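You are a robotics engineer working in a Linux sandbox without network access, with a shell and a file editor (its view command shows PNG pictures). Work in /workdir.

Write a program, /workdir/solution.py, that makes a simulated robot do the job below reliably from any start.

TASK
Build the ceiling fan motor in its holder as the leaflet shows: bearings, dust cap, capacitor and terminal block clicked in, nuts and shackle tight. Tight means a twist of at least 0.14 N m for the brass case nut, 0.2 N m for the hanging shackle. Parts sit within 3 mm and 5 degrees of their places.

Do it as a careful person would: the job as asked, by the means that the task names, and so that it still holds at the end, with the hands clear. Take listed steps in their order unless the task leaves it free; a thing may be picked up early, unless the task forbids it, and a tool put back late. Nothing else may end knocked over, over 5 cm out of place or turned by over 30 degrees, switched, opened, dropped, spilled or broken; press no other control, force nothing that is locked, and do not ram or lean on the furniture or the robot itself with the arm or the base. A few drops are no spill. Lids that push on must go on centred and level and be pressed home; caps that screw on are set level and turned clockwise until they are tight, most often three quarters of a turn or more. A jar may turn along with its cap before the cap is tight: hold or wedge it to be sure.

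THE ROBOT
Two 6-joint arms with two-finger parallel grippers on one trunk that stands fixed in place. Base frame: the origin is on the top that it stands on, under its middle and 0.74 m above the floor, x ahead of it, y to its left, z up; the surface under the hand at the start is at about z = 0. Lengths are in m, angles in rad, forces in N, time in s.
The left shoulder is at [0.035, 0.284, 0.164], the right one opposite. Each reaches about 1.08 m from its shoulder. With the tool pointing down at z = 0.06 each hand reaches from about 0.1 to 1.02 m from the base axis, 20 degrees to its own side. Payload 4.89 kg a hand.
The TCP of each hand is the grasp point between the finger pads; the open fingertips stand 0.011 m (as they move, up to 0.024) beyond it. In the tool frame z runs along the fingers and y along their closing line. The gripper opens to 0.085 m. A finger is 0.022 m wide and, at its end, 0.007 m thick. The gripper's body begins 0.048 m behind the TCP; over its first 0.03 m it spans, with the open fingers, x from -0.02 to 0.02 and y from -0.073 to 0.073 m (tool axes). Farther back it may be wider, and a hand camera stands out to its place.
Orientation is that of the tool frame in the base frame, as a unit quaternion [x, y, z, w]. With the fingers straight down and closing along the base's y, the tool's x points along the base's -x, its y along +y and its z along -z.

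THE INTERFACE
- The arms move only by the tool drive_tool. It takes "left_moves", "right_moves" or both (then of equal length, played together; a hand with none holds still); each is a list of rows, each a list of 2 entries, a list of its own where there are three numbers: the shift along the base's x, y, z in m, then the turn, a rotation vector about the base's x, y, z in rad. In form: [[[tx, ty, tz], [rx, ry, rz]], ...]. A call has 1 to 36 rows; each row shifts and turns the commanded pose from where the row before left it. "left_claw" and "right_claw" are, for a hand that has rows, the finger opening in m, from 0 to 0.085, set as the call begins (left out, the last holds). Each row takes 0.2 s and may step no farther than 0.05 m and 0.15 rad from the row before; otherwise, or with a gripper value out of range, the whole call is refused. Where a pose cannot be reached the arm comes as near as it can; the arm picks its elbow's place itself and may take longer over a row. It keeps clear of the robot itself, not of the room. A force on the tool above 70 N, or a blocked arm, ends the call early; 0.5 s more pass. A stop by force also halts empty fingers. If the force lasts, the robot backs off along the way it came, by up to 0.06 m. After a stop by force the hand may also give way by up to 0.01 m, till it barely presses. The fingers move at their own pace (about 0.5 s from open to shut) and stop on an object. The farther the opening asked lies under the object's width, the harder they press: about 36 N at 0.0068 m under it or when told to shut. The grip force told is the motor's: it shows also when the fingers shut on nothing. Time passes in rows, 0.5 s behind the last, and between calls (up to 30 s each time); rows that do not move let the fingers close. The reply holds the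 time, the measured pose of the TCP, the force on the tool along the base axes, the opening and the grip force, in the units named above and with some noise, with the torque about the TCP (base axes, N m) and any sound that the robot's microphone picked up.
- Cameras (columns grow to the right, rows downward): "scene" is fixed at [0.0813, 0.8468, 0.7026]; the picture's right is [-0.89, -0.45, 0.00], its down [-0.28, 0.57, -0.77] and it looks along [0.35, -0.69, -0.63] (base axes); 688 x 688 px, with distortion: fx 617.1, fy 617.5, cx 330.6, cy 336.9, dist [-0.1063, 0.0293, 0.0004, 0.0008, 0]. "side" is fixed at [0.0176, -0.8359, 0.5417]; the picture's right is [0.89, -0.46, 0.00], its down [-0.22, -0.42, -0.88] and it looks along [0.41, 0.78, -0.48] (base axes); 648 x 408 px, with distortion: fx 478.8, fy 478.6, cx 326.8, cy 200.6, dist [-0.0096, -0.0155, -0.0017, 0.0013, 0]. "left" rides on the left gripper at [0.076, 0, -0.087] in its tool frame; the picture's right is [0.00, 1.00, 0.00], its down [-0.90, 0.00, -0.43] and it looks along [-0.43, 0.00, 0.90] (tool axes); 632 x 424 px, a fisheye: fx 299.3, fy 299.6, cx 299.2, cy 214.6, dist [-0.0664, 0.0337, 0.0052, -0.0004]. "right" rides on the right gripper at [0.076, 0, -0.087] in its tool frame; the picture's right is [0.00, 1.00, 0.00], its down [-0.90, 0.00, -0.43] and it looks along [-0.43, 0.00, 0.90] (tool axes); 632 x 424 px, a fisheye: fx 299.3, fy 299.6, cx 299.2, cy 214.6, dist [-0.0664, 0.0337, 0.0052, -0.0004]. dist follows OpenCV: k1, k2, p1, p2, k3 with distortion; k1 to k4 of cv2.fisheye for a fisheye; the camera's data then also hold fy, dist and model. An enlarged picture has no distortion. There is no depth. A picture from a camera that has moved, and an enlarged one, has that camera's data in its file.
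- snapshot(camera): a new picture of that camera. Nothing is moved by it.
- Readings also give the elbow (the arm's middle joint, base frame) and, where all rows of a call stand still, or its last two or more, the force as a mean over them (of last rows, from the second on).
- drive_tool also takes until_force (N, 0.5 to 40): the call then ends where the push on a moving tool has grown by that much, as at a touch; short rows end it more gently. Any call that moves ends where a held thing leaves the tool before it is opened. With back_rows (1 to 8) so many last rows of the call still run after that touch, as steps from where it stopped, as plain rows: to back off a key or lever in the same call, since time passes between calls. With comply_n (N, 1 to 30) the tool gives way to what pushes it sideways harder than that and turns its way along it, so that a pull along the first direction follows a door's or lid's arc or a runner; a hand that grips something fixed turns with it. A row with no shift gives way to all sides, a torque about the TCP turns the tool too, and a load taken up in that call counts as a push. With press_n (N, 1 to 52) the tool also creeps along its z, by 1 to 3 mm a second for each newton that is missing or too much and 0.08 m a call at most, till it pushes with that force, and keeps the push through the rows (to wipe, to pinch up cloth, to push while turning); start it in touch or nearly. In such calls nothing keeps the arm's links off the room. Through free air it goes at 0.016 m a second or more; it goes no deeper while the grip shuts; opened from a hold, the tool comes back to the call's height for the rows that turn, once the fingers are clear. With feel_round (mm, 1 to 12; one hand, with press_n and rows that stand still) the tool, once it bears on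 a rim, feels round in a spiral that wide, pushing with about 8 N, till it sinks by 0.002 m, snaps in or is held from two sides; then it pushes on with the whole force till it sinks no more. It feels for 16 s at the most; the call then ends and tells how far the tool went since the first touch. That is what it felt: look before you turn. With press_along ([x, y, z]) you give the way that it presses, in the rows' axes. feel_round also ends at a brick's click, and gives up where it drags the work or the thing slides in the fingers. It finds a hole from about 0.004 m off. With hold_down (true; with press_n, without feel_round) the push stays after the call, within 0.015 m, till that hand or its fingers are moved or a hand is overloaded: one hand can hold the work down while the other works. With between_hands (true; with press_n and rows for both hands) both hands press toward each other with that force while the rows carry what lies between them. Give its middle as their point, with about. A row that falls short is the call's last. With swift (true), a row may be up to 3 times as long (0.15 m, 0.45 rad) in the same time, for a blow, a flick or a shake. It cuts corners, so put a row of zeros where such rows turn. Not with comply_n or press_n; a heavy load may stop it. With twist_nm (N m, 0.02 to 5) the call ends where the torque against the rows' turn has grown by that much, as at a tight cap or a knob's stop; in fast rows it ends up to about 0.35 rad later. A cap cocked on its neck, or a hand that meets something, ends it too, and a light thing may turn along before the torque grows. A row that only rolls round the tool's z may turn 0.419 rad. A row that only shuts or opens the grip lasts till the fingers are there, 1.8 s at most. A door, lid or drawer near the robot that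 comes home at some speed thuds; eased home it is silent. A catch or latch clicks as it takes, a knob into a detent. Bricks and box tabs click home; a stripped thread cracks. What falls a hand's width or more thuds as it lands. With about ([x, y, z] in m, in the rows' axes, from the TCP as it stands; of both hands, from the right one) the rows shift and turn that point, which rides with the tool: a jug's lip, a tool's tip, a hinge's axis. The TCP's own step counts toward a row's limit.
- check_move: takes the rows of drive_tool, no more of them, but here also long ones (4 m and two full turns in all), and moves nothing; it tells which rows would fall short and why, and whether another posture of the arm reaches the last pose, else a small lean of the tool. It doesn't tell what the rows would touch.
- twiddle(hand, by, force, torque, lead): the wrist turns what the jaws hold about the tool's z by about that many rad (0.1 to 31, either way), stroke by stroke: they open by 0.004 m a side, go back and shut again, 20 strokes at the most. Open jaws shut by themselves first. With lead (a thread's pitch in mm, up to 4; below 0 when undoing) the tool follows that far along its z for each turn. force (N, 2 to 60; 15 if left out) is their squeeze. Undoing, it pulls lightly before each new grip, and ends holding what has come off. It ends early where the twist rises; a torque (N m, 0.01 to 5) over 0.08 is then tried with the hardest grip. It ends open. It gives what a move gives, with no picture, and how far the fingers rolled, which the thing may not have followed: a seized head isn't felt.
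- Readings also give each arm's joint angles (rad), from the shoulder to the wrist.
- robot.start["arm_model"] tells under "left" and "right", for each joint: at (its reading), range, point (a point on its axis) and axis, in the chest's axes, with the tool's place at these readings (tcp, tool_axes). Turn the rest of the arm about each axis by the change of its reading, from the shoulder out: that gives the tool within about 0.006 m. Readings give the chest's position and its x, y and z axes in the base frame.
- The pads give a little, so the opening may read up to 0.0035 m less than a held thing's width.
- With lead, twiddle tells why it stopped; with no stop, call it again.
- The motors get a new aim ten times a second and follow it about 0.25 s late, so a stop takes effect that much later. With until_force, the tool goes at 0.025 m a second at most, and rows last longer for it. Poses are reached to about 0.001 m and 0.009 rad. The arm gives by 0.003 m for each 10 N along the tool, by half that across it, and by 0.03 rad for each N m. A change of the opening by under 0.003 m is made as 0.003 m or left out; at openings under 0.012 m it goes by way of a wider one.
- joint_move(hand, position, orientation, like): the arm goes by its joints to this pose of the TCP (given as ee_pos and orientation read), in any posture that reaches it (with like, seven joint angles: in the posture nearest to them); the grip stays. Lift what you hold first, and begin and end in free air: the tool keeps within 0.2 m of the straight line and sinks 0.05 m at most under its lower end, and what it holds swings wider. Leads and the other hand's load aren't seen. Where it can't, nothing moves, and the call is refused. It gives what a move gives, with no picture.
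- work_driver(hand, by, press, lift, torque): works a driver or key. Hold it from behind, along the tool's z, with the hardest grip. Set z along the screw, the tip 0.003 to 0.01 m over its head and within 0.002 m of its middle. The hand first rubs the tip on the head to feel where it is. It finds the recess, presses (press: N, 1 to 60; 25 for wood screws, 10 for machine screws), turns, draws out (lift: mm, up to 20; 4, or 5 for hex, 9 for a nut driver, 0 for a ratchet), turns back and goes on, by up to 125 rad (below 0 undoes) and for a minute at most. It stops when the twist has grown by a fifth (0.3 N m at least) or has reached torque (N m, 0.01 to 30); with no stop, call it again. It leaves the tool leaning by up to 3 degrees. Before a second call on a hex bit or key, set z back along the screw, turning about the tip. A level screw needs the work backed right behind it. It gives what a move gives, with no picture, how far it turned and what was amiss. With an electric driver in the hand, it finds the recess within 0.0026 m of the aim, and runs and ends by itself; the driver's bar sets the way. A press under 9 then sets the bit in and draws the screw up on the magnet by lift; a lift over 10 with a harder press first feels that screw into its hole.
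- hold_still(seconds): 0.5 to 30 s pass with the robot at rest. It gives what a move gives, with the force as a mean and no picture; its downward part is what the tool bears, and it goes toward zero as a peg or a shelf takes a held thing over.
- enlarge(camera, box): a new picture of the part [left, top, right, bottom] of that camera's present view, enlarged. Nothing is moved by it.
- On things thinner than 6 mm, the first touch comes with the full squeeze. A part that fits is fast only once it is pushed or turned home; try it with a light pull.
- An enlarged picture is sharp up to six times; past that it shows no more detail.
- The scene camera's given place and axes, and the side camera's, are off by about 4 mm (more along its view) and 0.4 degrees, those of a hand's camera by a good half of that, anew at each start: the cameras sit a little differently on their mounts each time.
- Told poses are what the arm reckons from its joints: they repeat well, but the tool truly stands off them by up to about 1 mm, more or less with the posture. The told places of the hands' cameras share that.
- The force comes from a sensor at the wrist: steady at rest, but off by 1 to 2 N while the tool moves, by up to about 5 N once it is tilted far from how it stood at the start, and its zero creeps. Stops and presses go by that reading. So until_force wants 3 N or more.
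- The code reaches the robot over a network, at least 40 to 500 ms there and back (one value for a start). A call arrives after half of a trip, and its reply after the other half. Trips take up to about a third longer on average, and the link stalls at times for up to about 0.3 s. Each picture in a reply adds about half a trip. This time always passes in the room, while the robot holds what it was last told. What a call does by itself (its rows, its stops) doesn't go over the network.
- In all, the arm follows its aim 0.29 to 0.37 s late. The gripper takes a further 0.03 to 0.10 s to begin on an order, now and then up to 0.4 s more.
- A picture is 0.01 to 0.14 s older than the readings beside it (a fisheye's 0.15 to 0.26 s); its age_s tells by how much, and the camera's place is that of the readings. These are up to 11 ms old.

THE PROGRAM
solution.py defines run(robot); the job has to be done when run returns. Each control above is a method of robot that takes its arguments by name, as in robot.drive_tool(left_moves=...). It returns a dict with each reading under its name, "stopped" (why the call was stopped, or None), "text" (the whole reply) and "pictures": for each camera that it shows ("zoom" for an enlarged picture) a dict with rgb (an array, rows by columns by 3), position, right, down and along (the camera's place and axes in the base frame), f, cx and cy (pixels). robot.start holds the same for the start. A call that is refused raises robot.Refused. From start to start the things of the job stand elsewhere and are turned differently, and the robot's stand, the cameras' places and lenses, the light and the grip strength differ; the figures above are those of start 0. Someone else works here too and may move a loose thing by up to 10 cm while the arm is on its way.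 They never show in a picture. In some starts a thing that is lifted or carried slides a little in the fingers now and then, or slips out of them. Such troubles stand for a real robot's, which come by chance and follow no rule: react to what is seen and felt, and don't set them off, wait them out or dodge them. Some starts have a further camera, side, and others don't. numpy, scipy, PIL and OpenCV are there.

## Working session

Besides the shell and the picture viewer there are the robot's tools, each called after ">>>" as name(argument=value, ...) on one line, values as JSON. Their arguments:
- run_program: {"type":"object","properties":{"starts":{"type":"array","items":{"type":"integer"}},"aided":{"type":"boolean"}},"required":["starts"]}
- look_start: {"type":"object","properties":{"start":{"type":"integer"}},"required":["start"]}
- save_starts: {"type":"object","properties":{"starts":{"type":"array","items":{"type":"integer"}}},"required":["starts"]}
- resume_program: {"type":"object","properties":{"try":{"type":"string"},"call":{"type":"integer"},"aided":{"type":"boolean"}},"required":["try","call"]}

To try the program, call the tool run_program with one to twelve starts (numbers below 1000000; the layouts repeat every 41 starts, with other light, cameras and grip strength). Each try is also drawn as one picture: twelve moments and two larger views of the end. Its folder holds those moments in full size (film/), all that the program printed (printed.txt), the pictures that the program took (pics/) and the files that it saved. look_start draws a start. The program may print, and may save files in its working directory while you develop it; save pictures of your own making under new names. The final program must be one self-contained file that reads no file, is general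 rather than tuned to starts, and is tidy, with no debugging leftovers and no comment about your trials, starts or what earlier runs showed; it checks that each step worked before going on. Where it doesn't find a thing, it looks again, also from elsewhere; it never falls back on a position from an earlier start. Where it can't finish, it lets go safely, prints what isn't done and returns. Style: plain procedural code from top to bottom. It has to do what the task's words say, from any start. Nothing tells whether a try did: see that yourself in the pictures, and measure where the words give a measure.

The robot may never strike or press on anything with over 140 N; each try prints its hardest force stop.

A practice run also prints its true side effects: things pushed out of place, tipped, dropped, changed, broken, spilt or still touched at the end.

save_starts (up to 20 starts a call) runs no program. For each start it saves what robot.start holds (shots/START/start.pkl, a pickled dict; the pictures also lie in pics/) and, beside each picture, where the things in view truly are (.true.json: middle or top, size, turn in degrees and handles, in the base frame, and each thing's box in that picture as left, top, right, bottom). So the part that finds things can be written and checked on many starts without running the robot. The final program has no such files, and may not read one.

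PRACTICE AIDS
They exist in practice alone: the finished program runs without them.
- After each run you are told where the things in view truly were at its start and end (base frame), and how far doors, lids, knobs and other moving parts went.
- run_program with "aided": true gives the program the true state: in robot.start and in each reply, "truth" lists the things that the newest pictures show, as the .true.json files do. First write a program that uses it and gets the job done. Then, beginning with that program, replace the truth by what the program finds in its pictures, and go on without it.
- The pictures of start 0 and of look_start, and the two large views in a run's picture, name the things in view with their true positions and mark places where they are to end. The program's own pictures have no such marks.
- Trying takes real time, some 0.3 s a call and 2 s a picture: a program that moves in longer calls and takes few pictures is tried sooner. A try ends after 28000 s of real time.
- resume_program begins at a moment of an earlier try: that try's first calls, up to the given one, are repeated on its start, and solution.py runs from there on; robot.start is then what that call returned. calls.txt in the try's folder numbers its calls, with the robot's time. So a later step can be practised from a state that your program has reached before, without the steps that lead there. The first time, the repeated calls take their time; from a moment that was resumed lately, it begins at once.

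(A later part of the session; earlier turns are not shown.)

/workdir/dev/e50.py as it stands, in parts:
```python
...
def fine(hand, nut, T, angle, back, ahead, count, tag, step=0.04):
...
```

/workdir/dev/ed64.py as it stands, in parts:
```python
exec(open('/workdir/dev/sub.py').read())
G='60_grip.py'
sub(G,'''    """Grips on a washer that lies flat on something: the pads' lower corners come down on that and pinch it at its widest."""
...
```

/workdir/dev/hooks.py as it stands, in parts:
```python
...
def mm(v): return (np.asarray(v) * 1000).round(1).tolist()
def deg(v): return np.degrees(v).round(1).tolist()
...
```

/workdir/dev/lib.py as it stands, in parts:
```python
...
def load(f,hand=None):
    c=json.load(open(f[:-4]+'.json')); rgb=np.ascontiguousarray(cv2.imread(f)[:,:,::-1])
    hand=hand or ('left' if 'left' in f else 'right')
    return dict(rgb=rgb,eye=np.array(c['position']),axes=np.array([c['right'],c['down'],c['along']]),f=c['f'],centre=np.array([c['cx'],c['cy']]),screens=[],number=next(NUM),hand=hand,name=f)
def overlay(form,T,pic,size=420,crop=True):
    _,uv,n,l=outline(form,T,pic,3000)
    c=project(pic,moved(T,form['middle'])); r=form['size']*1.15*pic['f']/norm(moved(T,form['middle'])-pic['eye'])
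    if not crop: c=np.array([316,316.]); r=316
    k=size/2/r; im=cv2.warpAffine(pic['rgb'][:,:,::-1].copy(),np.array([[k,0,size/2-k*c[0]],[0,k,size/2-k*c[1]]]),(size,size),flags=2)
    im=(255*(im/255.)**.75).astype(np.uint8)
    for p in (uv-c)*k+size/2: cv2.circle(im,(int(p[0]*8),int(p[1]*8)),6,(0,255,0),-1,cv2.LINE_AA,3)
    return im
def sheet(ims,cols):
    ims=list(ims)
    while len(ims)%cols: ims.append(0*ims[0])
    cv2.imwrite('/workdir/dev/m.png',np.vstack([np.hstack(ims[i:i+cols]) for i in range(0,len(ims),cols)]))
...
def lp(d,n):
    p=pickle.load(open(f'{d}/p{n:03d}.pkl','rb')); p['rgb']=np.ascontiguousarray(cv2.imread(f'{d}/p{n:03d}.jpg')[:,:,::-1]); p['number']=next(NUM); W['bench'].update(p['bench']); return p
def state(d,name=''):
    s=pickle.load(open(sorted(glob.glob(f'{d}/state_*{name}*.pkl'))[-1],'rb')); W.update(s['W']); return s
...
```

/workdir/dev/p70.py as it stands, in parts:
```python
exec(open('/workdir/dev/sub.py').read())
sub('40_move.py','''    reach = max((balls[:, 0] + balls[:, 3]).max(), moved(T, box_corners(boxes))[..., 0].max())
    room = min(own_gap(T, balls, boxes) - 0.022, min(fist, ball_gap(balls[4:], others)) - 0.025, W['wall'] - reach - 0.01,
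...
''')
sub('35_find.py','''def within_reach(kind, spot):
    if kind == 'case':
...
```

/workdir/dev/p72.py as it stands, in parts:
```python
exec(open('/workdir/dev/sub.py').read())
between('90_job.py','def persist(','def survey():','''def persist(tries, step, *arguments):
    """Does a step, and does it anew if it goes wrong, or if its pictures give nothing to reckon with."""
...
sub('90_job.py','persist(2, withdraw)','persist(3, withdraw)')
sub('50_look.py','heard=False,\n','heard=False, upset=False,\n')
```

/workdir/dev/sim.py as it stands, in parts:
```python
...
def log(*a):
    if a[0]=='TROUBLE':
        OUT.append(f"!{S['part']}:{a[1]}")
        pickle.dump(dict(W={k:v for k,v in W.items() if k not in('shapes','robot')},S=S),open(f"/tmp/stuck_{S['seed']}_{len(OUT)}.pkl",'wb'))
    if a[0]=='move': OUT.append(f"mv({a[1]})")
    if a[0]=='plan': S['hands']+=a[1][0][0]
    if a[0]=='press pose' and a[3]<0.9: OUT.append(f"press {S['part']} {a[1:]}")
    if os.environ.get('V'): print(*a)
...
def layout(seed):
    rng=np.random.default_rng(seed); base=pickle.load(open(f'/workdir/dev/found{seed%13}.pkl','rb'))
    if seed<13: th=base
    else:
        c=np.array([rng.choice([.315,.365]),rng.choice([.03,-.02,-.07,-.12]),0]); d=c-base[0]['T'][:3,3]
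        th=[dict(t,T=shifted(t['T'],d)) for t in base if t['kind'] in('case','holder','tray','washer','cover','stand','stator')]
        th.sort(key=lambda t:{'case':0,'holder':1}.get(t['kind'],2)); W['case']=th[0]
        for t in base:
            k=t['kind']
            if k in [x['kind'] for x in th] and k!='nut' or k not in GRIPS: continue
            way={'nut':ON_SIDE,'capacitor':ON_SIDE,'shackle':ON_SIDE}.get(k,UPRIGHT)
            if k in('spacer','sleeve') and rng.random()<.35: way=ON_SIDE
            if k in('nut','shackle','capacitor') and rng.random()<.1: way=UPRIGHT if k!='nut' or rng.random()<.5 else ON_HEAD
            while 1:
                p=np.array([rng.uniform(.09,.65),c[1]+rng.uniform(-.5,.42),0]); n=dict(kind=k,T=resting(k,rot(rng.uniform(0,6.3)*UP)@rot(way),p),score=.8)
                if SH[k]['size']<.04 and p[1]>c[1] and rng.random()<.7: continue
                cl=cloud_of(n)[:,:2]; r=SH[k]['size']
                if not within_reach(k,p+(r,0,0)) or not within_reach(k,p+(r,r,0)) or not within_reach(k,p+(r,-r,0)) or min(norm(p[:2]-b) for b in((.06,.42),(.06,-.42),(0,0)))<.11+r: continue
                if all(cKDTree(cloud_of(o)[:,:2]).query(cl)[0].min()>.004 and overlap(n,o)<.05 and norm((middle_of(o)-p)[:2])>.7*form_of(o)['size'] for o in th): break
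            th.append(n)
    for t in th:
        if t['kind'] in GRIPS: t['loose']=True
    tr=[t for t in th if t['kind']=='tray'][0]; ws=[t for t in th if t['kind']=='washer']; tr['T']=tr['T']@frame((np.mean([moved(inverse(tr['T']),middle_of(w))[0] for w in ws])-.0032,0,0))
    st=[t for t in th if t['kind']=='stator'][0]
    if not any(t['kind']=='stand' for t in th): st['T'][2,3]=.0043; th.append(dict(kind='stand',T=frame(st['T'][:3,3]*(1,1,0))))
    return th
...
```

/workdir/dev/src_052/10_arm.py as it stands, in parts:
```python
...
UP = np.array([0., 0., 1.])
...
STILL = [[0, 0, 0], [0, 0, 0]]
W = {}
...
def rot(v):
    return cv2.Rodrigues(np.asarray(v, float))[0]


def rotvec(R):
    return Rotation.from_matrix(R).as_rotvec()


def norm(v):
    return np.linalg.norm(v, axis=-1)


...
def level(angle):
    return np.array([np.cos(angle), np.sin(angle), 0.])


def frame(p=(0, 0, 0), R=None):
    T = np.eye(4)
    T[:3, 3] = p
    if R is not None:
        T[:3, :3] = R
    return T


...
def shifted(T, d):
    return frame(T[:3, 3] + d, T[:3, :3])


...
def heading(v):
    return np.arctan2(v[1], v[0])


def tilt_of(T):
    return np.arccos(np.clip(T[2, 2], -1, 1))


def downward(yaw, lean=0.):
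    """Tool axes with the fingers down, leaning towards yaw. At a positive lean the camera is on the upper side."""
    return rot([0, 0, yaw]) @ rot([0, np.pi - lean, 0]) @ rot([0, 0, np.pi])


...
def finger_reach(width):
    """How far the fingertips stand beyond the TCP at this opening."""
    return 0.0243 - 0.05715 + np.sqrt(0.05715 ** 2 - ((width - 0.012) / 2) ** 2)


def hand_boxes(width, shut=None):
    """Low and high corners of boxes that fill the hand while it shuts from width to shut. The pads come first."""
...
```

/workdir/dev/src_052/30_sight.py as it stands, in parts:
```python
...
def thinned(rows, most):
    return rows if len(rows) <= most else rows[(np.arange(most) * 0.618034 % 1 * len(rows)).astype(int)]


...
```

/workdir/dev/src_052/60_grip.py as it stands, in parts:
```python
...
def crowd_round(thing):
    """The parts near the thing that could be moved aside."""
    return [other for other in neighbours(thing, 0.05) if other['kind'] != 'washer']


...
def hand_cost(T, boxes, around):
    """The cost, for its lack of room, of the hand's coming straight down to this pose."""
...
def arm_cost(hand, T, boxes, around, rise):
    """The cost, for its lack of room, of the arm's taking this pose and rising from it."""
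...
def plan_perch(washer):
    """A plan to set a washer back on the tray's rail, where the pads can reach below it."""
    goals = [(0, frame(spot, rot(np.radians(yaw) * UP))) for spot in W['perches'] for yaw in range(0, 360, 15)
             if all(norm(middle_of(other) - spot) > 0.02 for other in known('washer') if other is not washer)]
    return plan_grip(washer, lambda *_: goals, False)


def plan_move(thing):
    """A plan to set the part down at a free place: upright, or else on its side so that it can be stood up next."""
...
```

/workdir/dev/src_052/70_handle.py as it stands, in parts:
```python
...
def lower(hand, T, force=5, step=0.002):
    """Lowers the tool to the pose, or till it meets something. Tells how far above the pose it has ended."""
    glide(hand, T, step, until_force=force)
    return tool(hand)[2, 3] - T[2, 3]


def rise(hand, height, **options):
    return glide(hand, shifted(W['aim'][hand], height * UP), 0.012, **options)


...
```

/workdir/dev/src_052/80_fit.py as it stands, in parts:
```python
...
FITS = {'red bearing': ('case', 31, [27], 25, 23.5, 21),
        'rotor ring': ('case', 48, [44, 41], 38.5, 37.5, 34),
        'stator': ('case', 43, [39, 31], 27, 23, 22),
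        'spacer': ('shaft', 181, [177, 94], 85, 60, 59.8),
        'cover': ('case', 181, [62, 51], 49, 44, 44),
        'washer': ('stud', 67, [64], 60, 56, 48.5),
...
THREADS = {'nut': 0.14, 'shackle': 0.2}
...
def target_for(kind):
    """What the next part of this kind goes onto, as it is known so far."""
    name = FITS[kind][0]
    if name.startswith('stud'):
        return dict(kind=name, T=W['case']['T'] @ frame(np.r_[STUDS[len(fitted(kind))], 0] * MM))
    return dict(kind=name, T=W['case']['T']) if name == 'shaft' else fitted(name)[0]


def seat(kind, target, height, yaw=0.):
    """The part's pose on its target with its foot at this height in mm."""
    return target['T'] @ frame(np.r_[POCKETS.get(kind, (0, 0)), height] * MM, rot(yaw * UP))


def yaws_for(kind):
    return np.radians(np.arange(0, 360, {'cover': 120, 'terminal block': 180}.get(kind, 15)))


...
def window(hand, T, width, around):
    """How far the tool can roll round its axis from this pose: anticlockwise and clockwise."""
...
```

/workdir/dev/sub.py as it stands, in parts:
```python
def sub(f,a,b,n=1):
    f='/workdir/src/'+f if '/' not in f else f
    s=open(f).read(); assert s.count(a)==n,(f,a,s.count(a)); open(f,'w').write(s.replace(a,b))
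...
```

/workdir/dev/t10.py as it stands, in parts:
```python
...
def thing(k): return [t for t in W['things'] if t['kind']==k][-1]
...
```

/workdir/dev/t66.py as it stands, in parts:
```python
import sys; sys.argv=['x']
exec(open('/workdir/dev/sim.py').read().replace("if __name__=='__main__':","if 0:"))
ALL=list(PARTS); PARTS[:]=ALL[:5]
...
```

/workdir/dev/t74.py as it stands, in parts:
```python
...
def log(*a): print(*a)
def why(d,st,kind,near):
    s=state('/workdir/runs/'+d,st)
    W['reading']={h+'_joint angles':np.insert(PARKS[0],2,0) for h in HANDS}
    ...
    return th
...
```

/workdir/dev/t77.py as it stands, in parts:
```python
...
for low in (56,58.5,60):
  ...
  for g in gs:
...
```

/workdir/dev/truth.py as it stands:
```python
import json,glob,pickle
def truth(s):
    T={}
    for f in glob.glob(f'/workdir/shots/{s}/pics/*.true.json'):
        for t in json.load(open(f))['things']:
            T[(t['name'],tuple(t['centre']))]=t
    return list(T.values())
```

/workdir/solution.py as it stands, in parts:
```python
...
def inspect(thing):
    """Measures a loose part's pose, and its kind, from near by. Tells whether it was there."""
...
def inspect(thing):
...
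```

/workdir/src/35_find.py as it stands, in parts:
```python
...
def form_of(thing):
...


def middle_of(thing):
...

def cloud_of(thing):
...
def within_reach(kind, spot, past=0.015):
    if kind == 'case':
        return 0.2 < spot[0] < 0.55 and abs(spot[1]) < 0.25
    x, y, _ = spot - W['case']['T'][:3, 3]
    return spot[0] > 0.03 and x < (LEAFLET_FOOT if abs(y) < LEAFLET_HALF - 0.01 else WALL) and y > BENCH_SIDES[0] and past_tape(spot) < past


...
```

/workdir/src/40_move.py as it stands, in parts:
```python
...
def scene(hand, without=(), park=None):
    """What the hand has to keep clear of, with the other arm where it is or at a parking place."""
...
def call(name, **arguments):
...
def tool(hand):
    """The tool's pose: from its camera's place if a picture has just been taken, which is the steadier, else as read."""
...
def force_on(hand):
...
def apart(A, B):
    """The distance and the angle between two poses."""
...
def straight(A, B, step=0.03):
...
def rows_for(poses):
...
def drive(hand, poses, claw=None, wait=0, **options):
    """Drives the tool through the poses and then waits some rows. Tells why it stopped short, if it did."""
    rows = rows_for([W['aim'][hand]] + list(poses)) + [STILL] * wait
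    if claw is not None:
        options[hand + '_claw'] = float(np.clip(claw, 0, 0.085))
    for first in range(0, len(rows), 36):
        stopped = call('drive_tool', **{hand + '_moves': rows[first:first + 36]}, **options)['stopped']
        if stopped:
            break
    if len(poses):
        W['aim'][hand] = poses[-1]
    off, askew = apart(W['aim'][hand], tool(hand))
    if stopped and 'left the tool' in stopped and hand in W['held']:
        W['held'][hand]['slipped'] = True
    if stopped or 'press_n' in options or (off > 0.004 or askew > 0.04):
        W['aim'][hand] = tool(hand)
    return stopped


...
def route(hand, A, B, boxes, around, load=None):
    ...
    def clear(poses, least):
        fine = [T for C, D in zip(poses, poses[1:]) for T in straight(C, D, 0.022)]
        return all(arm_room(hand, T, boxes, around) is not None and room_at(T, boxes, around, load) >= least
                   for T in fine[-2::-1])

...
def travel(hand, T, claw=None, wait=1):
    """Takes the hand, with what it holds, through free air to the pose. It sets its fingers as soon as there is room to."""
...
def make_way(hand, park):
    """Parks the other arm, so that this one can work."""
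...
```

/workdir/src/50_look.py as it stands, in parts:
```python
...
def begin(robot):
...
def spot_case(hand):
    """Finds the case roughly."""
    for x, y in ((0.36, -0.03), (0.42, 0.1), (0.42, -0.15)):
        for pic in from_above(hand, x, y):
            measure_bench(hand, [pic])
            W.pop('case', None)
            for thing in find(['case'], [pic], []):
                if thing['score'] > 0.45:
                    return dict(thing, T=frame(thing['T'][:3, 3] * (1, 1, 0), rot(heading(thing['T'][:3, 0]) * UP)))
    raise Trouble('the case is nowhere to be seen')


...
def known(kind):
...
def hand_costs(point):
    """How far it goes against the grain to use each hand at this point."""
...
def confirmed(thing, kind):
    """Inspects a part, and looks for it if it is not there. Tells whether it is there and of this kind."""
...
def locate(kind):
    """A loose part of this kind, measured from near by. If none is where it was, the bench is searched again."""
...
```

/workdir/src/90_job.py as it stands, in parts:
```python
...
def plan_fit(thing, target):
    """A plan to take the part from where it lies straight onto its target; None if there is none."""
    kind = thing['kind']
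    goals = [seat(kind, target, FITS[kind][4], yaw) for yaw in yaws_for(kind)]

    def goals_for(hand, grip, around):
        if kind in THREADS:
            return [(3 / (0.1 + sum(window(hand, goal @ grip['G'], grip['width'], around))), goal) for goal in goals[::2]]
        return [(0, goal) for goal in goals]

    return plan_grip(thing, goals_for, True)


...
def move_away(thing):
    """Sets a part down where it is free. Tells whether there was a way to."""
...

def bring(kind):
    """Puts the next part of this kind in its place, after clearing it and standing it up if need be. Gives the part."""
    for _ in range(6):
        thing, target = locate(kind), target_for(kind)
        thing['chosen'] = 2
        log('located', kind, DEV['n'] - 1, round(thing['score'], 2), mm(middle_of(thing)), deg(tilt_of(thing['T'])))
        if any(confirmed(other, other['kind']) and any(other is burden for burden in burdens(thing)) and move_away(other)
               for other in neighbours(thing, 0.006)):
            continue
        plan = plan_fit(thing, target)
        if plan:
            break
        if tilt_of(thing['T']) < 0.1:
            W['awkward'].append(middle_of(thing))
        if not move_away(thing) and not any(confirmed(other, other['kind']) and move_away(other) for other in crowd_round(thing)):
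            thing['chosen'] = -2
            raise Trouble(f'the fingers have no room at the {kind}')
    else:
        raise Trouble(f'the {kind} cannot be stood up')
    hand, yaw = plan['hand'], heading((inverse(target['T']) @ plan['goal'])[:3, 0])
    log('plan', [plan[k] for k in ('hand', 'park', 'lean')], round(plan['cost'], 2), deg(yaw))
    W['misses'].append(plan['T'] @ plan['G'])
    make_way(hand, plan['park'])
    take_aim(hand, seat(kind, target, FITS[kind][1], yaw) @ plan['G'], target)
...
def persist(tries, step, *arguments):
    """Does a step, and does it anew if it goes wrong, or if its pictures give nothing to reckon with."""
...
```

```bash
cd /workdir && cat > /tmp/e1.py <<'E'
exec(open('/workdir/dev/sub.py').read())
sub('40_move.py','''    rows = rows_for([W['aim'][hand]] + list(poses)) + [STILL] * wait
    if claw is not None:
        options[hand + '_claw'] = float(np.clip(claw, 0, 0.085))
    for first in range(0, len(rows), 36):
        stopped = call('drive_tool', **{hand + '_moves': rows[first:first + 36]}, **options)['stopped']
        if stopped:
            break
    if len(poses):
        W['aim'][hand] = poses[-1]
''','''    poses = [W['aim'][hand], *poses]
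    rows = rows_for(poses) + [STILL] * wait
    if claw is not None:
        options[hand + '_claw'] = float(np.clip(claw, 0, 0.085))
    for first in range(0, len(rows), 36):
        stopped = call('drive_tool', **{hand + '_moves': rows[first:first + 36]}, **options)['stopped']
        if stopped or apart(tool(hand), poses[:first + 37][-1])[0] > 0.01:
            break
    W['aim'][hand] = poses[-1]
''')
sub('40_move.py','''                   for T in fine[-2::-1])''','''                   for T in fine[::-1] if not np.allclose(T, B))''')
sub('35_find.py','abs(spot[1]) < 0.25','abs(spot[1]) < 0.33')
sub('50_look.py','((0.36, -0.03), (0.42, 0.1), (0.42, -0.15))','((0.36, -0.03), (0.42, -0.2), (0.42, 0.15))')
sub('60_grip.py','''    """A plan to set a washer back on the tray's rail, where the pads can reach below it."""
    goals = [(0, frame(spot, rot(np.radians(yaw) * UP))) for spot in W['perches'] for yaw in range(0, 360, 15)
             if all(norm(middle_of(other) - spot) > 0.02 for other in known('washer') if other is not washer)]
''','''    """A plan to set a washer at a free place on the tray's rail, where the pads can reach below it."""
    goals = [(0, frame(spot, rot(np.radians(yaw) * UP))) for spot in W['perches'] for yaw in range(0, 360, 15)
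             if all(norm(middle_of(other) - spot) > (0.003 if other is washer else 0.02) for other in known('washer'))]
''')
sub('90_job.py','''    goals = [seat(kind, target, FITS[kind][4], yaw) for yaw in yaws_for(kind)]

    def goals_for(hand, grip, around):
        if kind in THREADS:
            return [(3 / (0.1 + sum(window(hand, goal @ grip['G'], grip['width'], around))), goal) for goal in goals[::2]]
        return [(0, goal) for goal in goals]
''','''    goals = [(0, seat(kind, target, FITS[kind][4], yaw)) for yaw in yaws_for(kind)]
    if kind == 'washer':
        goals += [(1, seat(kind, target, FITS[kind][3] - 0.2, yaw)) for yaw in np.radians(range(0, 360, 5))]

    def goals_for(hand, grip, around):
        if kind in THREADS:
            return [(3 / (0.1 + sum(window(hand, goal @ grip['G'], grip['width'], around))), goal) for _, goal in goals[::2]]
        return goals
''')
sub('90_job.py','''def bring(kind):''','''def free_up(thing):
    """Moves a part that cannot be fitted as it lies, or else what crowds it. Tells whether there was a way to."""
    perched = thing['kind'] == 'washer' and any(norm(middle_of(thing) - spot) < 0.003 for spot in W['perches'])
    if tilt_of(thing['T']) < 0.1:
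        W['awkward'].append(middle_of(thing))
    return (not perched and move_away(thing)
            or any(confirmed(other, other['kind']) and move_away(other) for other in crowd_round(thing))
            or (move_away(thing) if perched else drag_out(thing)))


def bring(kind):''')
sub('90_job.py','''        if tilt_of(thing['T']) < 0.1:
            W['awkward'].append(middle_of(thing))
        if not move_away(thing) and not any(confirmed(other, other['kind']) and move_away(other) for other in crowd_round(thing)):
''','''        if not free_up(thing):
''')
open('/workdir/src/70_handle.py','a').write('''

def way_out(thing):
    """The short way over the bench that takes the part into the most open room."""
    cloud, points = thinned(cloud_of(thing), 150), scene('right', [thing])['points'].T
    tree = cKDTree(points[points[:, 2] > cloud[:, 2].min() + 0.001])

    def room(way):
        stages = [cloud + share * way for share in (0.1, 0.3, 0.6, 1)]
        return sum(np.sqrt(max(0, min(tree.query(stage)[0].min(), W['wall'] - stage[:, 0].max()))) for stage in stages)

    return max((0.035 * level(angle) for angle in np.radians(range(0, 360, 15))), key=room)


def drag_out(thing):
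    """Drags a low part that cannot be gripped into the open, with the shut fingers on its top. Tells whether there was a way to."""
    cloud, boxes, way, options = cloud_of(thing), hand_boxes(0.), way_out(thing), []
    crest = cloud[cloud[:, 2] > cloud[:, 2].max() - 0.0005]
    top = crest[np.argmin(norm(crest - crest.mean(0)))]
    for hand, cost in hand_costs(top).items():
        around = scene(hand, [thing], 1)
        for yaw, lean in product(np.radians(range(0, 360, 30)), (0, 0.35, -0.35, 0.7, -0.7)):
            R = downward(yaw, lean)
            T = frame(top - R @ (-0.011 * np.sign(lean), 0, finger_reach(0)), R)
            room = sum(hand_cost(P, boxes, around) + arm_cost(hand, P, boxes, around, 0.03) for P in (T, shifted(T, way)))
            options.append((cost + 2 * abs(lean) + room, hand, T))
    cost, hand, T = min(options, key=lambda option: option[0])
    log('drag', thing['kind'], round(cost, 2), hand, deg(np.pi - tilt_of(T)), mm(top), mm(way))
    if cost == np.inf or top[2] > 0.035:
        return False
    make_way(hand, 1)
    travel(hand, shifted(T, 0.03 * UP), claw=0.)
    if lower(hand, shifted(T, -0.003 * UP), 3.5, 0.001) < 0.006:
        drive(hand, straight(W['aim'][hand], shifted(W['aim'][hand], way), 0.002), press_n=4, press_along=[0, 0, -1])
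        thing['T'] = shifted(thing['T'], way)
    rise(hand, 0.03)
    return True
''')
E
python3 /tmp/e1.py && cat > dev/drag.py <<'E'
def run(robot):
    begin(robot)
    try:
        persist(3, survey)
        for kind,near in (('nut',(0.21,0.03)),('nut',(0.22,-0.38)),('spacer',None),('sleeve',None),('capacitor',None),('terminal block',None),('shackle',None),('red bearing',None)):
            try:
                th=min(known(kind),key=lambda t:norm(middle_of(t)[:2]-(near or (0,0))))
                if not confirmed(th,kind): continue
                m=middle_of(th); r=drag_out(th); log('dragged',r,force_on('right'),force_on('left'))
                th['chosen']=3; th=locate(kind); log('moved by',mm(middle_of(th)-m), 'plan', plan_move(th) is not None); th['chosen']=0
            except Trouble as e: log('TROUBLE',e)
    except Exception: log('FATAL', traceback.format_exc())
E
./build.sh dev/drag.py && python3 dev/t77.py >/dev/null; cat > dev/t79.py <<'E'
exec(open('/workdir/dev/t74.py').read().split("if __name__")[0])
th=why('053_start26','0313','washer',(0.42,-0.5))
t=time.time(); p=plan_fit(th,target_for('washer')); print({k:p[k] for k in ('hand','park','lean','cost')},mm(p['goal'][:3,3]),deg(heading((p['goal']@p['G'])[:3,0])),time.time()-t)
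E
python3 dev/t79.py
```

```text
2697 solution.py
053_start26 [419.8, -501.1, 20.0] 0.0 case [363.6, -218.8, 0.0]
[('blue bearing', [557.2, -558.1, 5.5]), ('tray', [419.7, -548.4, 10.5]), ('washer', [419.8, -501.1, 20.0]), ('washer', [425.9, -594.1, 20.9]), ('washer', [423.0, -548.2, 20.9]), ('stand', [402.4, -392.7, 8.0])]
{'hand': 'right', 'park': 0, 'lean': -10, 'cost': np.float64(4.449849975282069)} [436.8, -218.8, 59.6] -9.9 0.7274303436279297
```

```bash
cd /workdir && python3 - <<'E'
s=open('dev/sim.py').read()
s=s.replace("c=np.array([rng.choice([.315,.365]),rng.choice([.03,-.02,-.07,-.12]),0])","c=np.array([rng.choice([.315,.365]),rng.choice([.03,-.02,-.07,-.12]),0]) if seed<100 else np.array([rng.choice([.315,.365,.365,.415]),rng.choice([.18,.13,.08,-.17,-.22,-.27]),0])")
s=s.replace("if a[0]=='move':","if a[0]=='drag': OUT.append(f'DRAG {a[1:4]}')\n    if a[0]=='move':")
open('dev/sim.py','w').write(s)
E
(N=260 nohup python3 dev/sim.py 3 18 24 100-124 2>&1 | grep --line-buffered -v "is fitted" > /tmp/sim1.txt &) ; sleep 1
```

```text
(no output)
```

>>> run_program(starts=[20])

```text
start 20: the program ran to its end; ended at 696 s after 215 calls; force stops 0; side effects: none; picture: runs/054_start20/film.png
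truly, at the start (base frame, m): bright rotor ring middle [0.531, 0.452, 0.01], turned -58.0 degrees; rewound stator middle [0.087, -0.124, 0.078], turned -1.0 degrees; brass spacer middle [0.449, 0.058, 0.007], turned -3.0 degrees; small copper-brown cover middle [0.39, 0.23, 0.019], turned -90.0 degrees; case washer middle [0.398, -0.27, 0.021], turned -90.0 degrees; case washer middle [0.398, -0.316, 0.021], turned -90.0 degrees; case washer middle [0.398, -0.362, 0.021], turned -90.0 degrees; blue carrier plate middle [0.07, 0.218, 0.014], turned -125.0 degrees; black rubber sleeve middle [0.349, -0.424, 0.014], turned 156.0 degrees; copper-brown canopy middle [0.231, 0.201, 0.034], turned -130.0 degrees; red-sealed bearing middle [0.28, -0.215, 0.005], turned 11.0 degrees; brass case nut middle [0.211, 0.03, 0.01], turned -64.0 degrees; brass case nut middle [0.536, -0.263, 0.021], turned 31.0 degrees; brass case nut middle [0.22, -0.381, 0.01], turned 120.0 degrees; blue-sealed bearing middle [0.529, -0.247, 0.006], turned 101.0 degrees; steel dust cap middle [0.203, -0.281, 0.006], turned -79.0 degrees
truly, at the end (base frame, m): bright rotor ring middle [0.531, 0.452, 0.01], turned -58.0 degrees; rewound stator middle [0.087, -0.124, 0.078], turned -1.0 degrees; brass spacer middle [0.449, 0.084, 0.007], turned -2.0 degrees; small copper-brown cover middle [0.39, 0.23, 0.019], turned -90.0 degrees; case washer middle [0.398, -0.27, 0.021], turned -90.0 degrees; case washer middle [0.398, -0.316, 0.021], turned -90.0 degrees; case washer middle [0.398, -0.362, 0.021], turned -90.0 degrees; blue carrier plate middle [0.07, 0.218, 0.014], turned -125.0 degrees; black rubber sleeve middle [0.349, -0.424, 0.014], turned 156.0 degrees; copper-brown canopy middle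 [0.231, 0.201, 0.034], turned -130.0 degrees; red-sealed bearing middle [0.266, -0.191, 0.005], turned 11.0 degrees; brass case nut middle [0.203, 0.029, 0.01], turned -158.0 degrees; brass case nut middle [0.536, -0.263, 0.021], turned 31.0 degrees; brass case nut middle [0.218, -0.382, 0.01], turned -150.0 degrees; blue-sealed bearing middle [0.529, -0.247, 0.006], turned 101.0 degrees; steel dust cap middle [0.203, -0.281, 0.006], turned -79.0 degrees
```

```bash
cd /workdir && grep -v checkpoint runs/054_start20/log.txt | cut -c1-260 | tail -50; cat /tmp/sim1.txt
```

```text
[56 153s] drag nut 0.45 left 0.0 [207.4, 36.7, 29.5] [-35.0, 0.0, 0.0]
[61 187s]    drive_tool {'press_n': 4, 'press_along': [0, 0, -1]} -> [] [175.0, 36.4, 38.9] F [0.9, 0.1, 0.6] M [0.0, 0.13, 0.0] w 0.0
[62 189s] dragged True [ 0.7 -0.3 -0.1] [ 0.5  0.3 -0.5]
[68 203s] found near nut 0.79 [202.5, 28.9, 9.8]
[76 217s] moved by [-8.3, -1.3, -10.0] plan True
[81 232s] drag nut 1.77 right 40.1 [227.8, -386.9, 25.9] [-30.3, -17.5, 0.0]
[86 261s]    drive_tool {'press_n': 4, 'press_along': [0, 0, -1]} -> [] [203.5, -401.7, 32.5] F [-1.3, -0.9, -0.6] M [0.02, -0.18, 0.06] w 0.0
[87 263s] dragged True [-2.  -1.1 -0.9] [ 0.8 -0.1 -0.1]
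[93 277s] found near nut 0.67 [220.3, -381.3, 9.8]
[101 297s] moved by [-1.8, -1.1, 0.5] plan True
[105 306s] drag spacer 0.45 left 0.0 [440.6, 55.3, 22.6] [0.0, 35.0, 0.0]
[110 342s]    drive_tool {'press_n': 4, 'press_along': [0, 0, -1]} -> [] [441.2, 88.7, 38.1] F [0.9, -1.4, 3.2] M [0.04, 0.07, -0.02] w 0.0
[111 343s] dragged True [ 0.7  0.1 -0.1] [ 0.7 -0.1 -0.3]
[115 348s] moved by [0.4, 25.0, -8.6] plan True
[120 363s] drag sleeve 0.58 right 0.0 [348.8, -417.1, 35.7] [-0.0, -35.0, 0.0]
[120 363s] dragged False [ 0.1 -0.7  0.1] [ 0.9  0.  -0.2]
[124 368s] moved by [-0.1, -0.3, -1.0] plan True
[129 377s] drag capacitor 0.36 left 0.0 [388.4, 424.8, 25.1] [-17.5, -30.3, 0.0]
[134 403s]    drive_tool {'press_n': 4, 'press_along': [0, 0, -1]} -> [] [372.0, 394.5, 48.2] F [2.0, 2.1, 6.1] M [-0.01, 0.08, -0.03] w 0.0
[135 404s] dragged True [ 0.3  0.1 -0.1] [ 0.7  0.  -0.4]
[139 409s] moved by [-19.1, -28.4, -0.0] plan True
[146 443s] drag terminal block 2.81 right 40.1 [64.5, -275.4, 24.3] [-17.5, -30.3, 0.0]
[152 476s]    drive_tool {'press_n': 4, 'press_along': [0, 0, -1]} -> [] [43.0, -299.8, 31.3] F [-1.7, 1.0, -0.5] M [-0.16, -0.11, 0.23] w 0.0
[153 477s] dragged True [-2.5  1.  -0.8] [0.5 0.3 0.1]
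[161 504s] found near terminal block 0.36 [213.5, -292.7, 20.7]
[179 567s] found again terminal block 0.52 [66.3, -280.3, 8.7] 0.3
[184 600s] moved by [-0.6, -0.5, -0.0] plan True
[188 611s] drag shackle 1.06 right 20.1 [271.3, -337.1, 33.9] [-30.3, 17.5, 0.0]
[192 640s]    drive_tool {'press_n': 4, 'press_along': [0, 0, -1]} -> [] [239.6, -320.5, 37.3] F [0.3, 0.2, 1.1] M [-0.05, -0.14, 0.07] w 0.0
[193 641s] dragged True [-0.6 -0.5 -0.8] [ 0.9  0.4 -0.1]
[199 655s] found near shackle 0.52 [197.0, -337.5, 13.2]
[203 662s] moved by [-84.7, 8.7, -1.2] plan True
[207 670s] drag red bearing 0.52 right 0.0 [275.7, -209.0, 17.9] [-17.5, 30.3, 0.0]
[210 689s]    drive_tool {'press_n': 4, 'press_along': [0, 0, -1]} -> [] [258.8, -179.2, 33.8] F [0.4, -3.2, 5.9] M [-0.05, 0.0, 0.02] w 0.0
[211 691s] dragged True [ 0.   0.7 -0.2] [ 0.9  0.6 -0.1]
[215 696s] moved by [-14.1, 23.8, -0.9] plan True
3 [367.4, -19.9] 37s/6 rlrrlrrrrrrrrlrlrlr mv:nut,sha DRAG ('nut', np.float32(0.3), 'right')
A step went wrong: the fingers have no room at the nut.
A step went wrong: the fingers have no room at the nut.
A step went wrong: the fingers have no room at the nut.
A step went wrong: the fingers have no room at the nut.
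18 [365.0, -20.0] 49s/9 rllrlrrrrlrrrrrllr mv:red,nut,nut,sha DRAG ('nut', np.float64(inf), 'right') | !nut:the fingers have no room at the nut | DRAG ('nut', np.float64(inf), 'right') | !nut:the fingers have no room at the nut | DRAG ('nut', np.float64(inf), 'right') | !nut:the fingers have no room at the nut | DRAG ('n
A step went wrong: the fingers have no room at the nut.
A step went wrong: the fingers have no room at the nut.
A step went wrong: the fingers have no room at the nut.
24 [315.0, -20.0] 43s/8 rrrllrrrrrrlrrrrlr mv:spa,nut,sha DRAG ('nut', inf, 'right') | !nut:the fingers have no room at the nut | DRAG ('nut', inf, 'right') | !nut:the fingers have no room at the nut | DRAG ('nut', inf, 'right') | !nut:the fingers have no room at the nut | GAVEUP nut
100 [415.0, -270.0] 44s/10 rrrrrrrrlrrrrlrrrrr mv:can,nut,sha 
101 [365.0, -270.0] 40s/6 rrrrrrrrllrrrrrrrrr mv:red,spa,nut,sha 
102 [365.0, 180.0] 37s/9 lrrllrrrllrrrllrrll mv:nut,sha 
103 [365.0, 130.0] 33s/7 rrrllrrrlrrrrrrrlrr mv:nut,sha 
104 [365.0, -270.0] 39s/8 rrrrrrrrlrrrrrrrrrr mv:nut,sle,nut,sha 
105 [365.0, -170.0] 38s/6 rrrrrrrrlrrrrrlrrrr mv:nut,cap,sha 
A step went wrong: the terminal block cannot be stood up.
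A step went wrong: the terminal block cannot be stood up.
A step went wrong: the terminal block cannot be stood up.
106 [365.0, -270.0] 61s/25 rrrrrrrrlrrrrrrrrr mv:nut,sle,ter,ter,ter,cap,sha !terminal block:the terminal block cannot be stood up | !terminal block:the terminal block cannot be stood up | !terminal block:the terminal block cannot be stood up | GAVEUP terminal block
107 [315.0, -170.0] 40s/7 rlrrrrrrrrrrrlrrrrr mv:nut,ter,sha 
A step went wrong: the left hand cannot get round the case.
A step went wrong: the left hand cannot get round the case.
108 [315.0, -270.0] 4s/0  mv: !survey:the left hand cannot get round the case | FATAL the left hand cannot get round the case
109 [365.0, -170.0] 36s/6 lrrrrrrrrlrrrlrrrrr mv:nut,sha 
110 [365.0, -270.0] 39s/7 rrrrrrrrllrrrrrrrrr mv:nut,sha 
111 [365.0, 180.0] 31s/5 lllrlrrrrrlrrrrrrrl mv:red,nut,sha 
A step went wrong: the fingers have no room at the nut.
A step went wrong: the fingers have no room at the nut.
A step went wrong: the fingers have no room at the nut.
A step went wrong: the fingers have no room at the nut.
112 [315.0, 180.0] 59s/9 lllllrrrrrlrlllllr mv:red,nut,ter,cap,sha DRAG ('nut', np.float64(inf), 'right') | !nut:the fingers have no room at the nut | DRAG ('nut', np.float64(inf), 'right') | !nut:the fingers have no room at the nut | DRAG ('nut', np.float64(inf), 'right') | !nut:the fingers have no room at the nut | DRAG ('n
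```

```bash
cd /workdir && ls runs/054_start20 | head -8; cat runs/054_start20/printed.txt | head; grep -n "def cloud_of" -B1 -A12 src/*.py; grep -n "def thinned" -A4 src/*.py; cat runs/054_start20/track.txt | sed -n 20,30p; grep -n "^def inspect\|^_inspect" solution.py
```

```text
calls.txt
film
film.png
log.txt
p001.jpg
p001.pkl
p002.jpg
p002.pkl
src/35_find.py-45-
src/35_find.py:46:def cloud_of(thing):
src/35_find.py-47-    return moved(thing['T'], form_of(thing)['cloud'])
src/35_find.py-48-
src/35_find.py-49-
src/35_find.py-50-def resting(kind, R, spot):
src/35_find.py-51-    """The pose in which a part with these axes has its middle over the spot and its lowest point at its height."""
src/35_find.py-52-    form = W['shapes'][kind]
src/35_find.py-53-    middle = R @ form['middle']
src/35_find.py-54-    return frame(np.asarray(spot) - [middle[0], middle[1], (form['cloud'] @ R[2]).min() * (R[2, 2] < 0.99)], R)
src/35_find.py-55-
src/35_find.py-56-
src/35_find.py-57-def rest_axes(way, period, step=15):
src/35_find.py-58-    return [rot([0, 0, np.radians(yaw)]) @ rot(way) for yaw in range(0, period or 1, step)]
src/30_sight.py:48:def thinned(rows, most):
src/30_sight.py-49-    return rows if len(rows) <= most else rows[(np.arange(most) * 0.618034 % 1 * len(rows)).astype(int)]
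src/30_sight.py-50-
src/30_sight.py-51-
src/30_sight.py-52-def outline(form, T, pic, most=900):
20 right [0.3, 0.0, 0.1] [4.3, 0.9, -5.0]
21 right [-0.4, -0.2, -0.1] [-0.9, -1.0, -4.7]
22 right [-0.1, -0.1, -0.4] [-4.0, -5.2, -2.9]
23 right [-0.2, -0.4, 0.2] [-0.7, -0.6, 1.2]
24 right [-0.3, -0.2, 0.2] [0.1, -0.7, 0.9]
25 left [-0.1, 0.4, -0.5] [4.1, -1.2, -4.6]
26 left [0.0, -0.5, -0.2] [-0.9, -0.5, -5.2]
27 left [-0.1, -0.7, 0.4] [2.9, -1.2, 0.8]
28 left [0.0, -0.2, 0.5] [1.3, -3.9, 2.7]
29 left [-0.8, 0.4, -0.1] [1.9, -3.4, 1.8]
30 left [-0.1, 0.1, -0.2] [-2.2, 0.9, 1.9]
1433:def inspect(thing):
```

```bash
cd /workdir && cat > dev/t80.py <<'E'
exec(open('/workdir/dev/lib.py').read())
state('/workdir/runs/053_start20','survey')
d='/workdir/runs/054_start20'
for n in range(1,34):
    p=pickle.load(open(f'{d}/p{n:03d}.pkl','rb')); print(n,p['call'],p['hand'],mm(p['eye']),mm(p['eye']-p['told'][:3,3]),deg(rotvec(p['axes'].T@p['told'][:3,:3].T)))
E
python3 dev/t80.py; cat runs/054_start20/calls.txt | sed -n 1,62p | awk '{printf "%s:%s:%s ",$1,$2,substr($4,1,1)}'; head -5 runs/053_start20/log.txt | cut -c1-200
```

```text
1 6 right [289.1, -29.9, 410.0] [0.0, 0.0, 0.0] [0.0, 0.0, 0.0]
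2 8 right [236.8, 31.8, 327.0] [0.0, 0.0, 0.0] [0.0, 0.0, 0.0]
3 10 right [238.2, 31.4, 217.2] [0.0, 0.0, 0.0] [0.0, 0.0, 0.0]
4 12 right [357.6, -29.0, 216.7] [0.0, 0.0, 0.0] [0.0, 0.0, 0.0]
5 15 right [326.6, 106.2, 216.7] [0.0, 0.0, 0.0] [0.0, 0.0, 0.0]
6 17 right [315.7, 107.6, 327.0] [0.0, 0.0, 0.0] [0.0, 0.0, 0.0]
7 19 right [314.9, -43.3, 326.8] [0.0, 0.0, 0.0] [0.0, 0.0, 0.0]
8 22 left [289.4, -30.5, 410.1] [0.0, 0.0, 0.0] [0.0, 0.0, 0.0]
9 24 left [238.8, 30.6, 326.9] [0.0, 0.0, 0.0] [0.0, 0.0, 0.0]
10 26 left [238.5, 30.7, 217.5] [0.0, 0.0, 0.0] [0.0, 0.0, 0.0]
11 28 left [359.1, -30.8, 216.7] [0.0, 0.0, 0.0] [0.0, 0.0, 0.0]
12 31 left [358.5, 91.3, 217.2] [0.0, 0.0, 0.0] [0.0, 0.0, 0.0]
13 33 left [315.9, 106.2, 327.2] [0.0, 0.0, 0.0] [0.0, 0.0, 0.0]
14 35 left [316.6, -45.8, 326.8] [0.0, 0.0, 0.0] [0.0, 0.0, 0.0]
15 37 left [220.8, 80.1, 409.5] [-0.1, -1.2, 0.0] [0.1, -0.1, 0.0]
16 39 left [395.1, 79.9, 410.8] [-0.2, -1.2, 0.3] [0.1, -0.1, 0.1]
17 41 left [444.2, 329.2, 410.2] [-0.1, -1.2, 0.3] [0.1, -0.1, 0.1]
18 43 left [270.6, 329.5, 410.1] [-0.1, -1.2, 0.0] [0.1, -0.1, 0.0]
19 46 right [222.4, -139.7, 411.6] [2.8, 0.7, 1.9] [-0.1, 0.2, 0.0]
20 48 right [395.7, -139.5, 412.7] [2.0, 0.7, 2.5] [-0.1, 0.2, 0.0]
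21 50 right [444.8, -369.3, 412.3] [2.0, 0.7, 2.5] [-0.1, 0.2, 0.0]
22 52 right [271.3, -369.1, 411.4] [2.8, 0.7, 2.0] [-0.1, 0.2, 0.0]
23 54 right [228.3, 31.1, 232.9] [2.0, 0.7, 2.5] [-0.1, 0.2, 0.0]
24 56 right [110.1, 31.2, 207.7] [2.0, 0.7, 2.5] [-0.1, 0.2, 0.0]
25 64 left [174.6, 12.6, 230.4] [-1.7, -1.1, 0.3] [-0.1, -0.1, 0.1]
26 66 left [174.8, 130.3, 205.1] [-1.7, -1.1, 0.3] [-0.1, -0.1, 0.1]
27 68 left [220.5, 28.3, 410.3] [-0.1, -1.2, 0.0] [0.1, -0.1, 0.0]
28 70 left [449.2, 75.4, 225.1] [-0.1, 0.3, 0.3] [0.1, 0.1, 0.1]
29 72 left [448.4, -42.2, 199.3] [-0.1, 0.3, 0.3] [0.1, 0.1, 0.1]
30 74 left [203.4, 46.8, 220.5] [-0.1, 0.3, 0.3] [0.1, 0.1, 0.1]
31 76 left [203.5, -71.4, 195.5] [-0.1, 0.3, 0.3] [0.1, 0.1, 0.1]
32 79 right [285.7, -380.1, 213.3] [3.1, 0.7, 1.5] [-0.1, 0.2, 0.1]
33 81 right [199.5, -380.5, 221.0] [3.1, 0.7, 1.5] [-0.1, 0.2, 0.1]
1:1.9:d 2:2.8:d 3:4.7:d 4:9.9:d 5:14.3:d 6:14.3:e 7:16.3:d 8:16.4:e 9:18.2:d 10:18.3:e 11:23.7:d 12:23.7:e 13:31.8:d 14:33.5:d 15:33.7:e 16:35.5:d 17:35.5:e 18:43.0:d 19:43.0:e 20:50.6:d 21:57.5:d 22:57.6:e 23:59.6:d 24:59.6:e 25:61.4:d 26:61.5:e 27:67.1:d 28:67.1:e 29:75.2:d 30:77.7:d 31:77.7:e 32:79.9:d 33:80.0:e 34:87.4:d 35:87.5:e 36:92.6:d 37:92.7:e 38:95.1:d 39:95.1:e 40:97.9:d 41:98.0:e 42:100.4:d 43:100.4:e 44:104.6:d 45:110.3:d 46:110.3:e 47:112.7:d 48:112.8:e 49:115.4:d 50:115.4:e 51:117.8:d 52:117.8:e 53:151.4:d 54:151.4:e 55:153.4:d 56:153.5:e 57:161.2:d 58:169.8:d 59:175.4:d 60:182.9:d 61:187.3:d 62:188.6:d [52 118s] things [('case', 0.79, [314.3, 30.3, 37.2]), ('holder', 0, [314.3, 30.3, 19.5]), ('cover', 0.86, [389.0, 229.8, 18.1]), ('canopy', 0.77, [229.9, 202.2, 35.0]), ('stator', 0.51, [89.1, -122.6
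[52 118s] survey lacks []
[52 118s] == checkpoint survey real 133s cpu 26s
[56 145s] inspect red bearing -> red bearing p023 0.93 [279.3, -214.5, 5.0] moved 0.6 tilt 0.0 
[56 145s] located red bearing 23 0.93 [279.3, -214.5, 5.0] 0.0
```

```bash
cd /workdir && cat > dev/t80.py <<'E'
exec(open('/workdir/dev/lib.py').read())
state('/workdir/runs/053_start20','survey')
d='/workdir/runs/054_start20'
th=min(known('nut'),key=lambda t:norm(middle_of(t)[:2]-(0.21,0.03))); print(mm(middle_of(th)),th['score'])
def close_ups(*a): return [lp(d,23),lp(d,24)]
print(inspect(th),mm(middle_of(th)),th['score'],mm(cloud_of(th).max(0)))
sheet([overlay(form_of(th),th['T'],p) for p in close_ups()],2)
E
python3 dev/t80.py; grep -n "def middle_of" -A3 src/35_find.py; tail -22 solution.py; diff <(cat dev/src_052/*.py) <(cat src/*.py) | head -5
```

```text
[210.2, 30.5, 9.7] 0.7298867106437683
True [210.2, 30.1, 19.8] 0.7648615837097168 [221.4, 46.5, 29.6]
42:def middle_of(thing):
43-    return moved(thing['T'], form_of(thing)['middle'])
44-
45-
    stopped = _roll(hand, T, start, end, step, claw, **options)
    if 'twist_nm' in options and DEV.get('truths') and DEV.get('nutlog'):
        DEV['rolled'] = DEV.get('rolled', 0) + (end - start)
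        if options['twist_nm'] > 0.2 or stopped or twist_on(hand) > 0.05:
            DEV['calls'] += 1
            r = W['robot'].snapshot(camera=hand)
            nuts = [t for t in r.get('truth', []) if 'nut' in t['name'] and norm(np.array(t['centre'][:2]) - T[:2, 3]) < 0.01]
            if nuts: log('nutyaw', nuts[0]['yaw'], nuts[0]['centre'][2], round(twist_on(hand), 2), round(np.degrees(heading(tool(hand)[:3, 0])), 1), bool(stopped))
    return stopped
DEV['nutlog'] = False
def run(robot):
    begin(robot)
    try:
        persist(3, survey)
        for kind,near in (('nut',(0.21,0.03)),('nut',(0.22,-0.38)),('spacer',None),('sleeve',None),('capacitor',None),('terminal block',None),('shackle',None),('red bearing',None)):
            try:
                th=min(known(kind),key=lambda t:norm(middle_of(t)[:2]-(near or (0,0))))
                if not confirmed(th,kind): continue
                m=middle_of(th); r=drag_out(th); log('dragged',r,force_on('right'),force_on('left'))
                th['chosen']=3; th=locate(kind); log('moved by',mm(middle_of(th)-m), 'plan', plan_move(th) is not None); th['chosen']=0
            except Trouble as e: log('TROUBLE',e)
    except Exception: log('FATAL', traceback.format_exc())
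683c683,688
< def within_reach(kind, spot):
---
> def past_tape(spot):
>     """How far the spot lies on the neighbour's side of the tape."""
```

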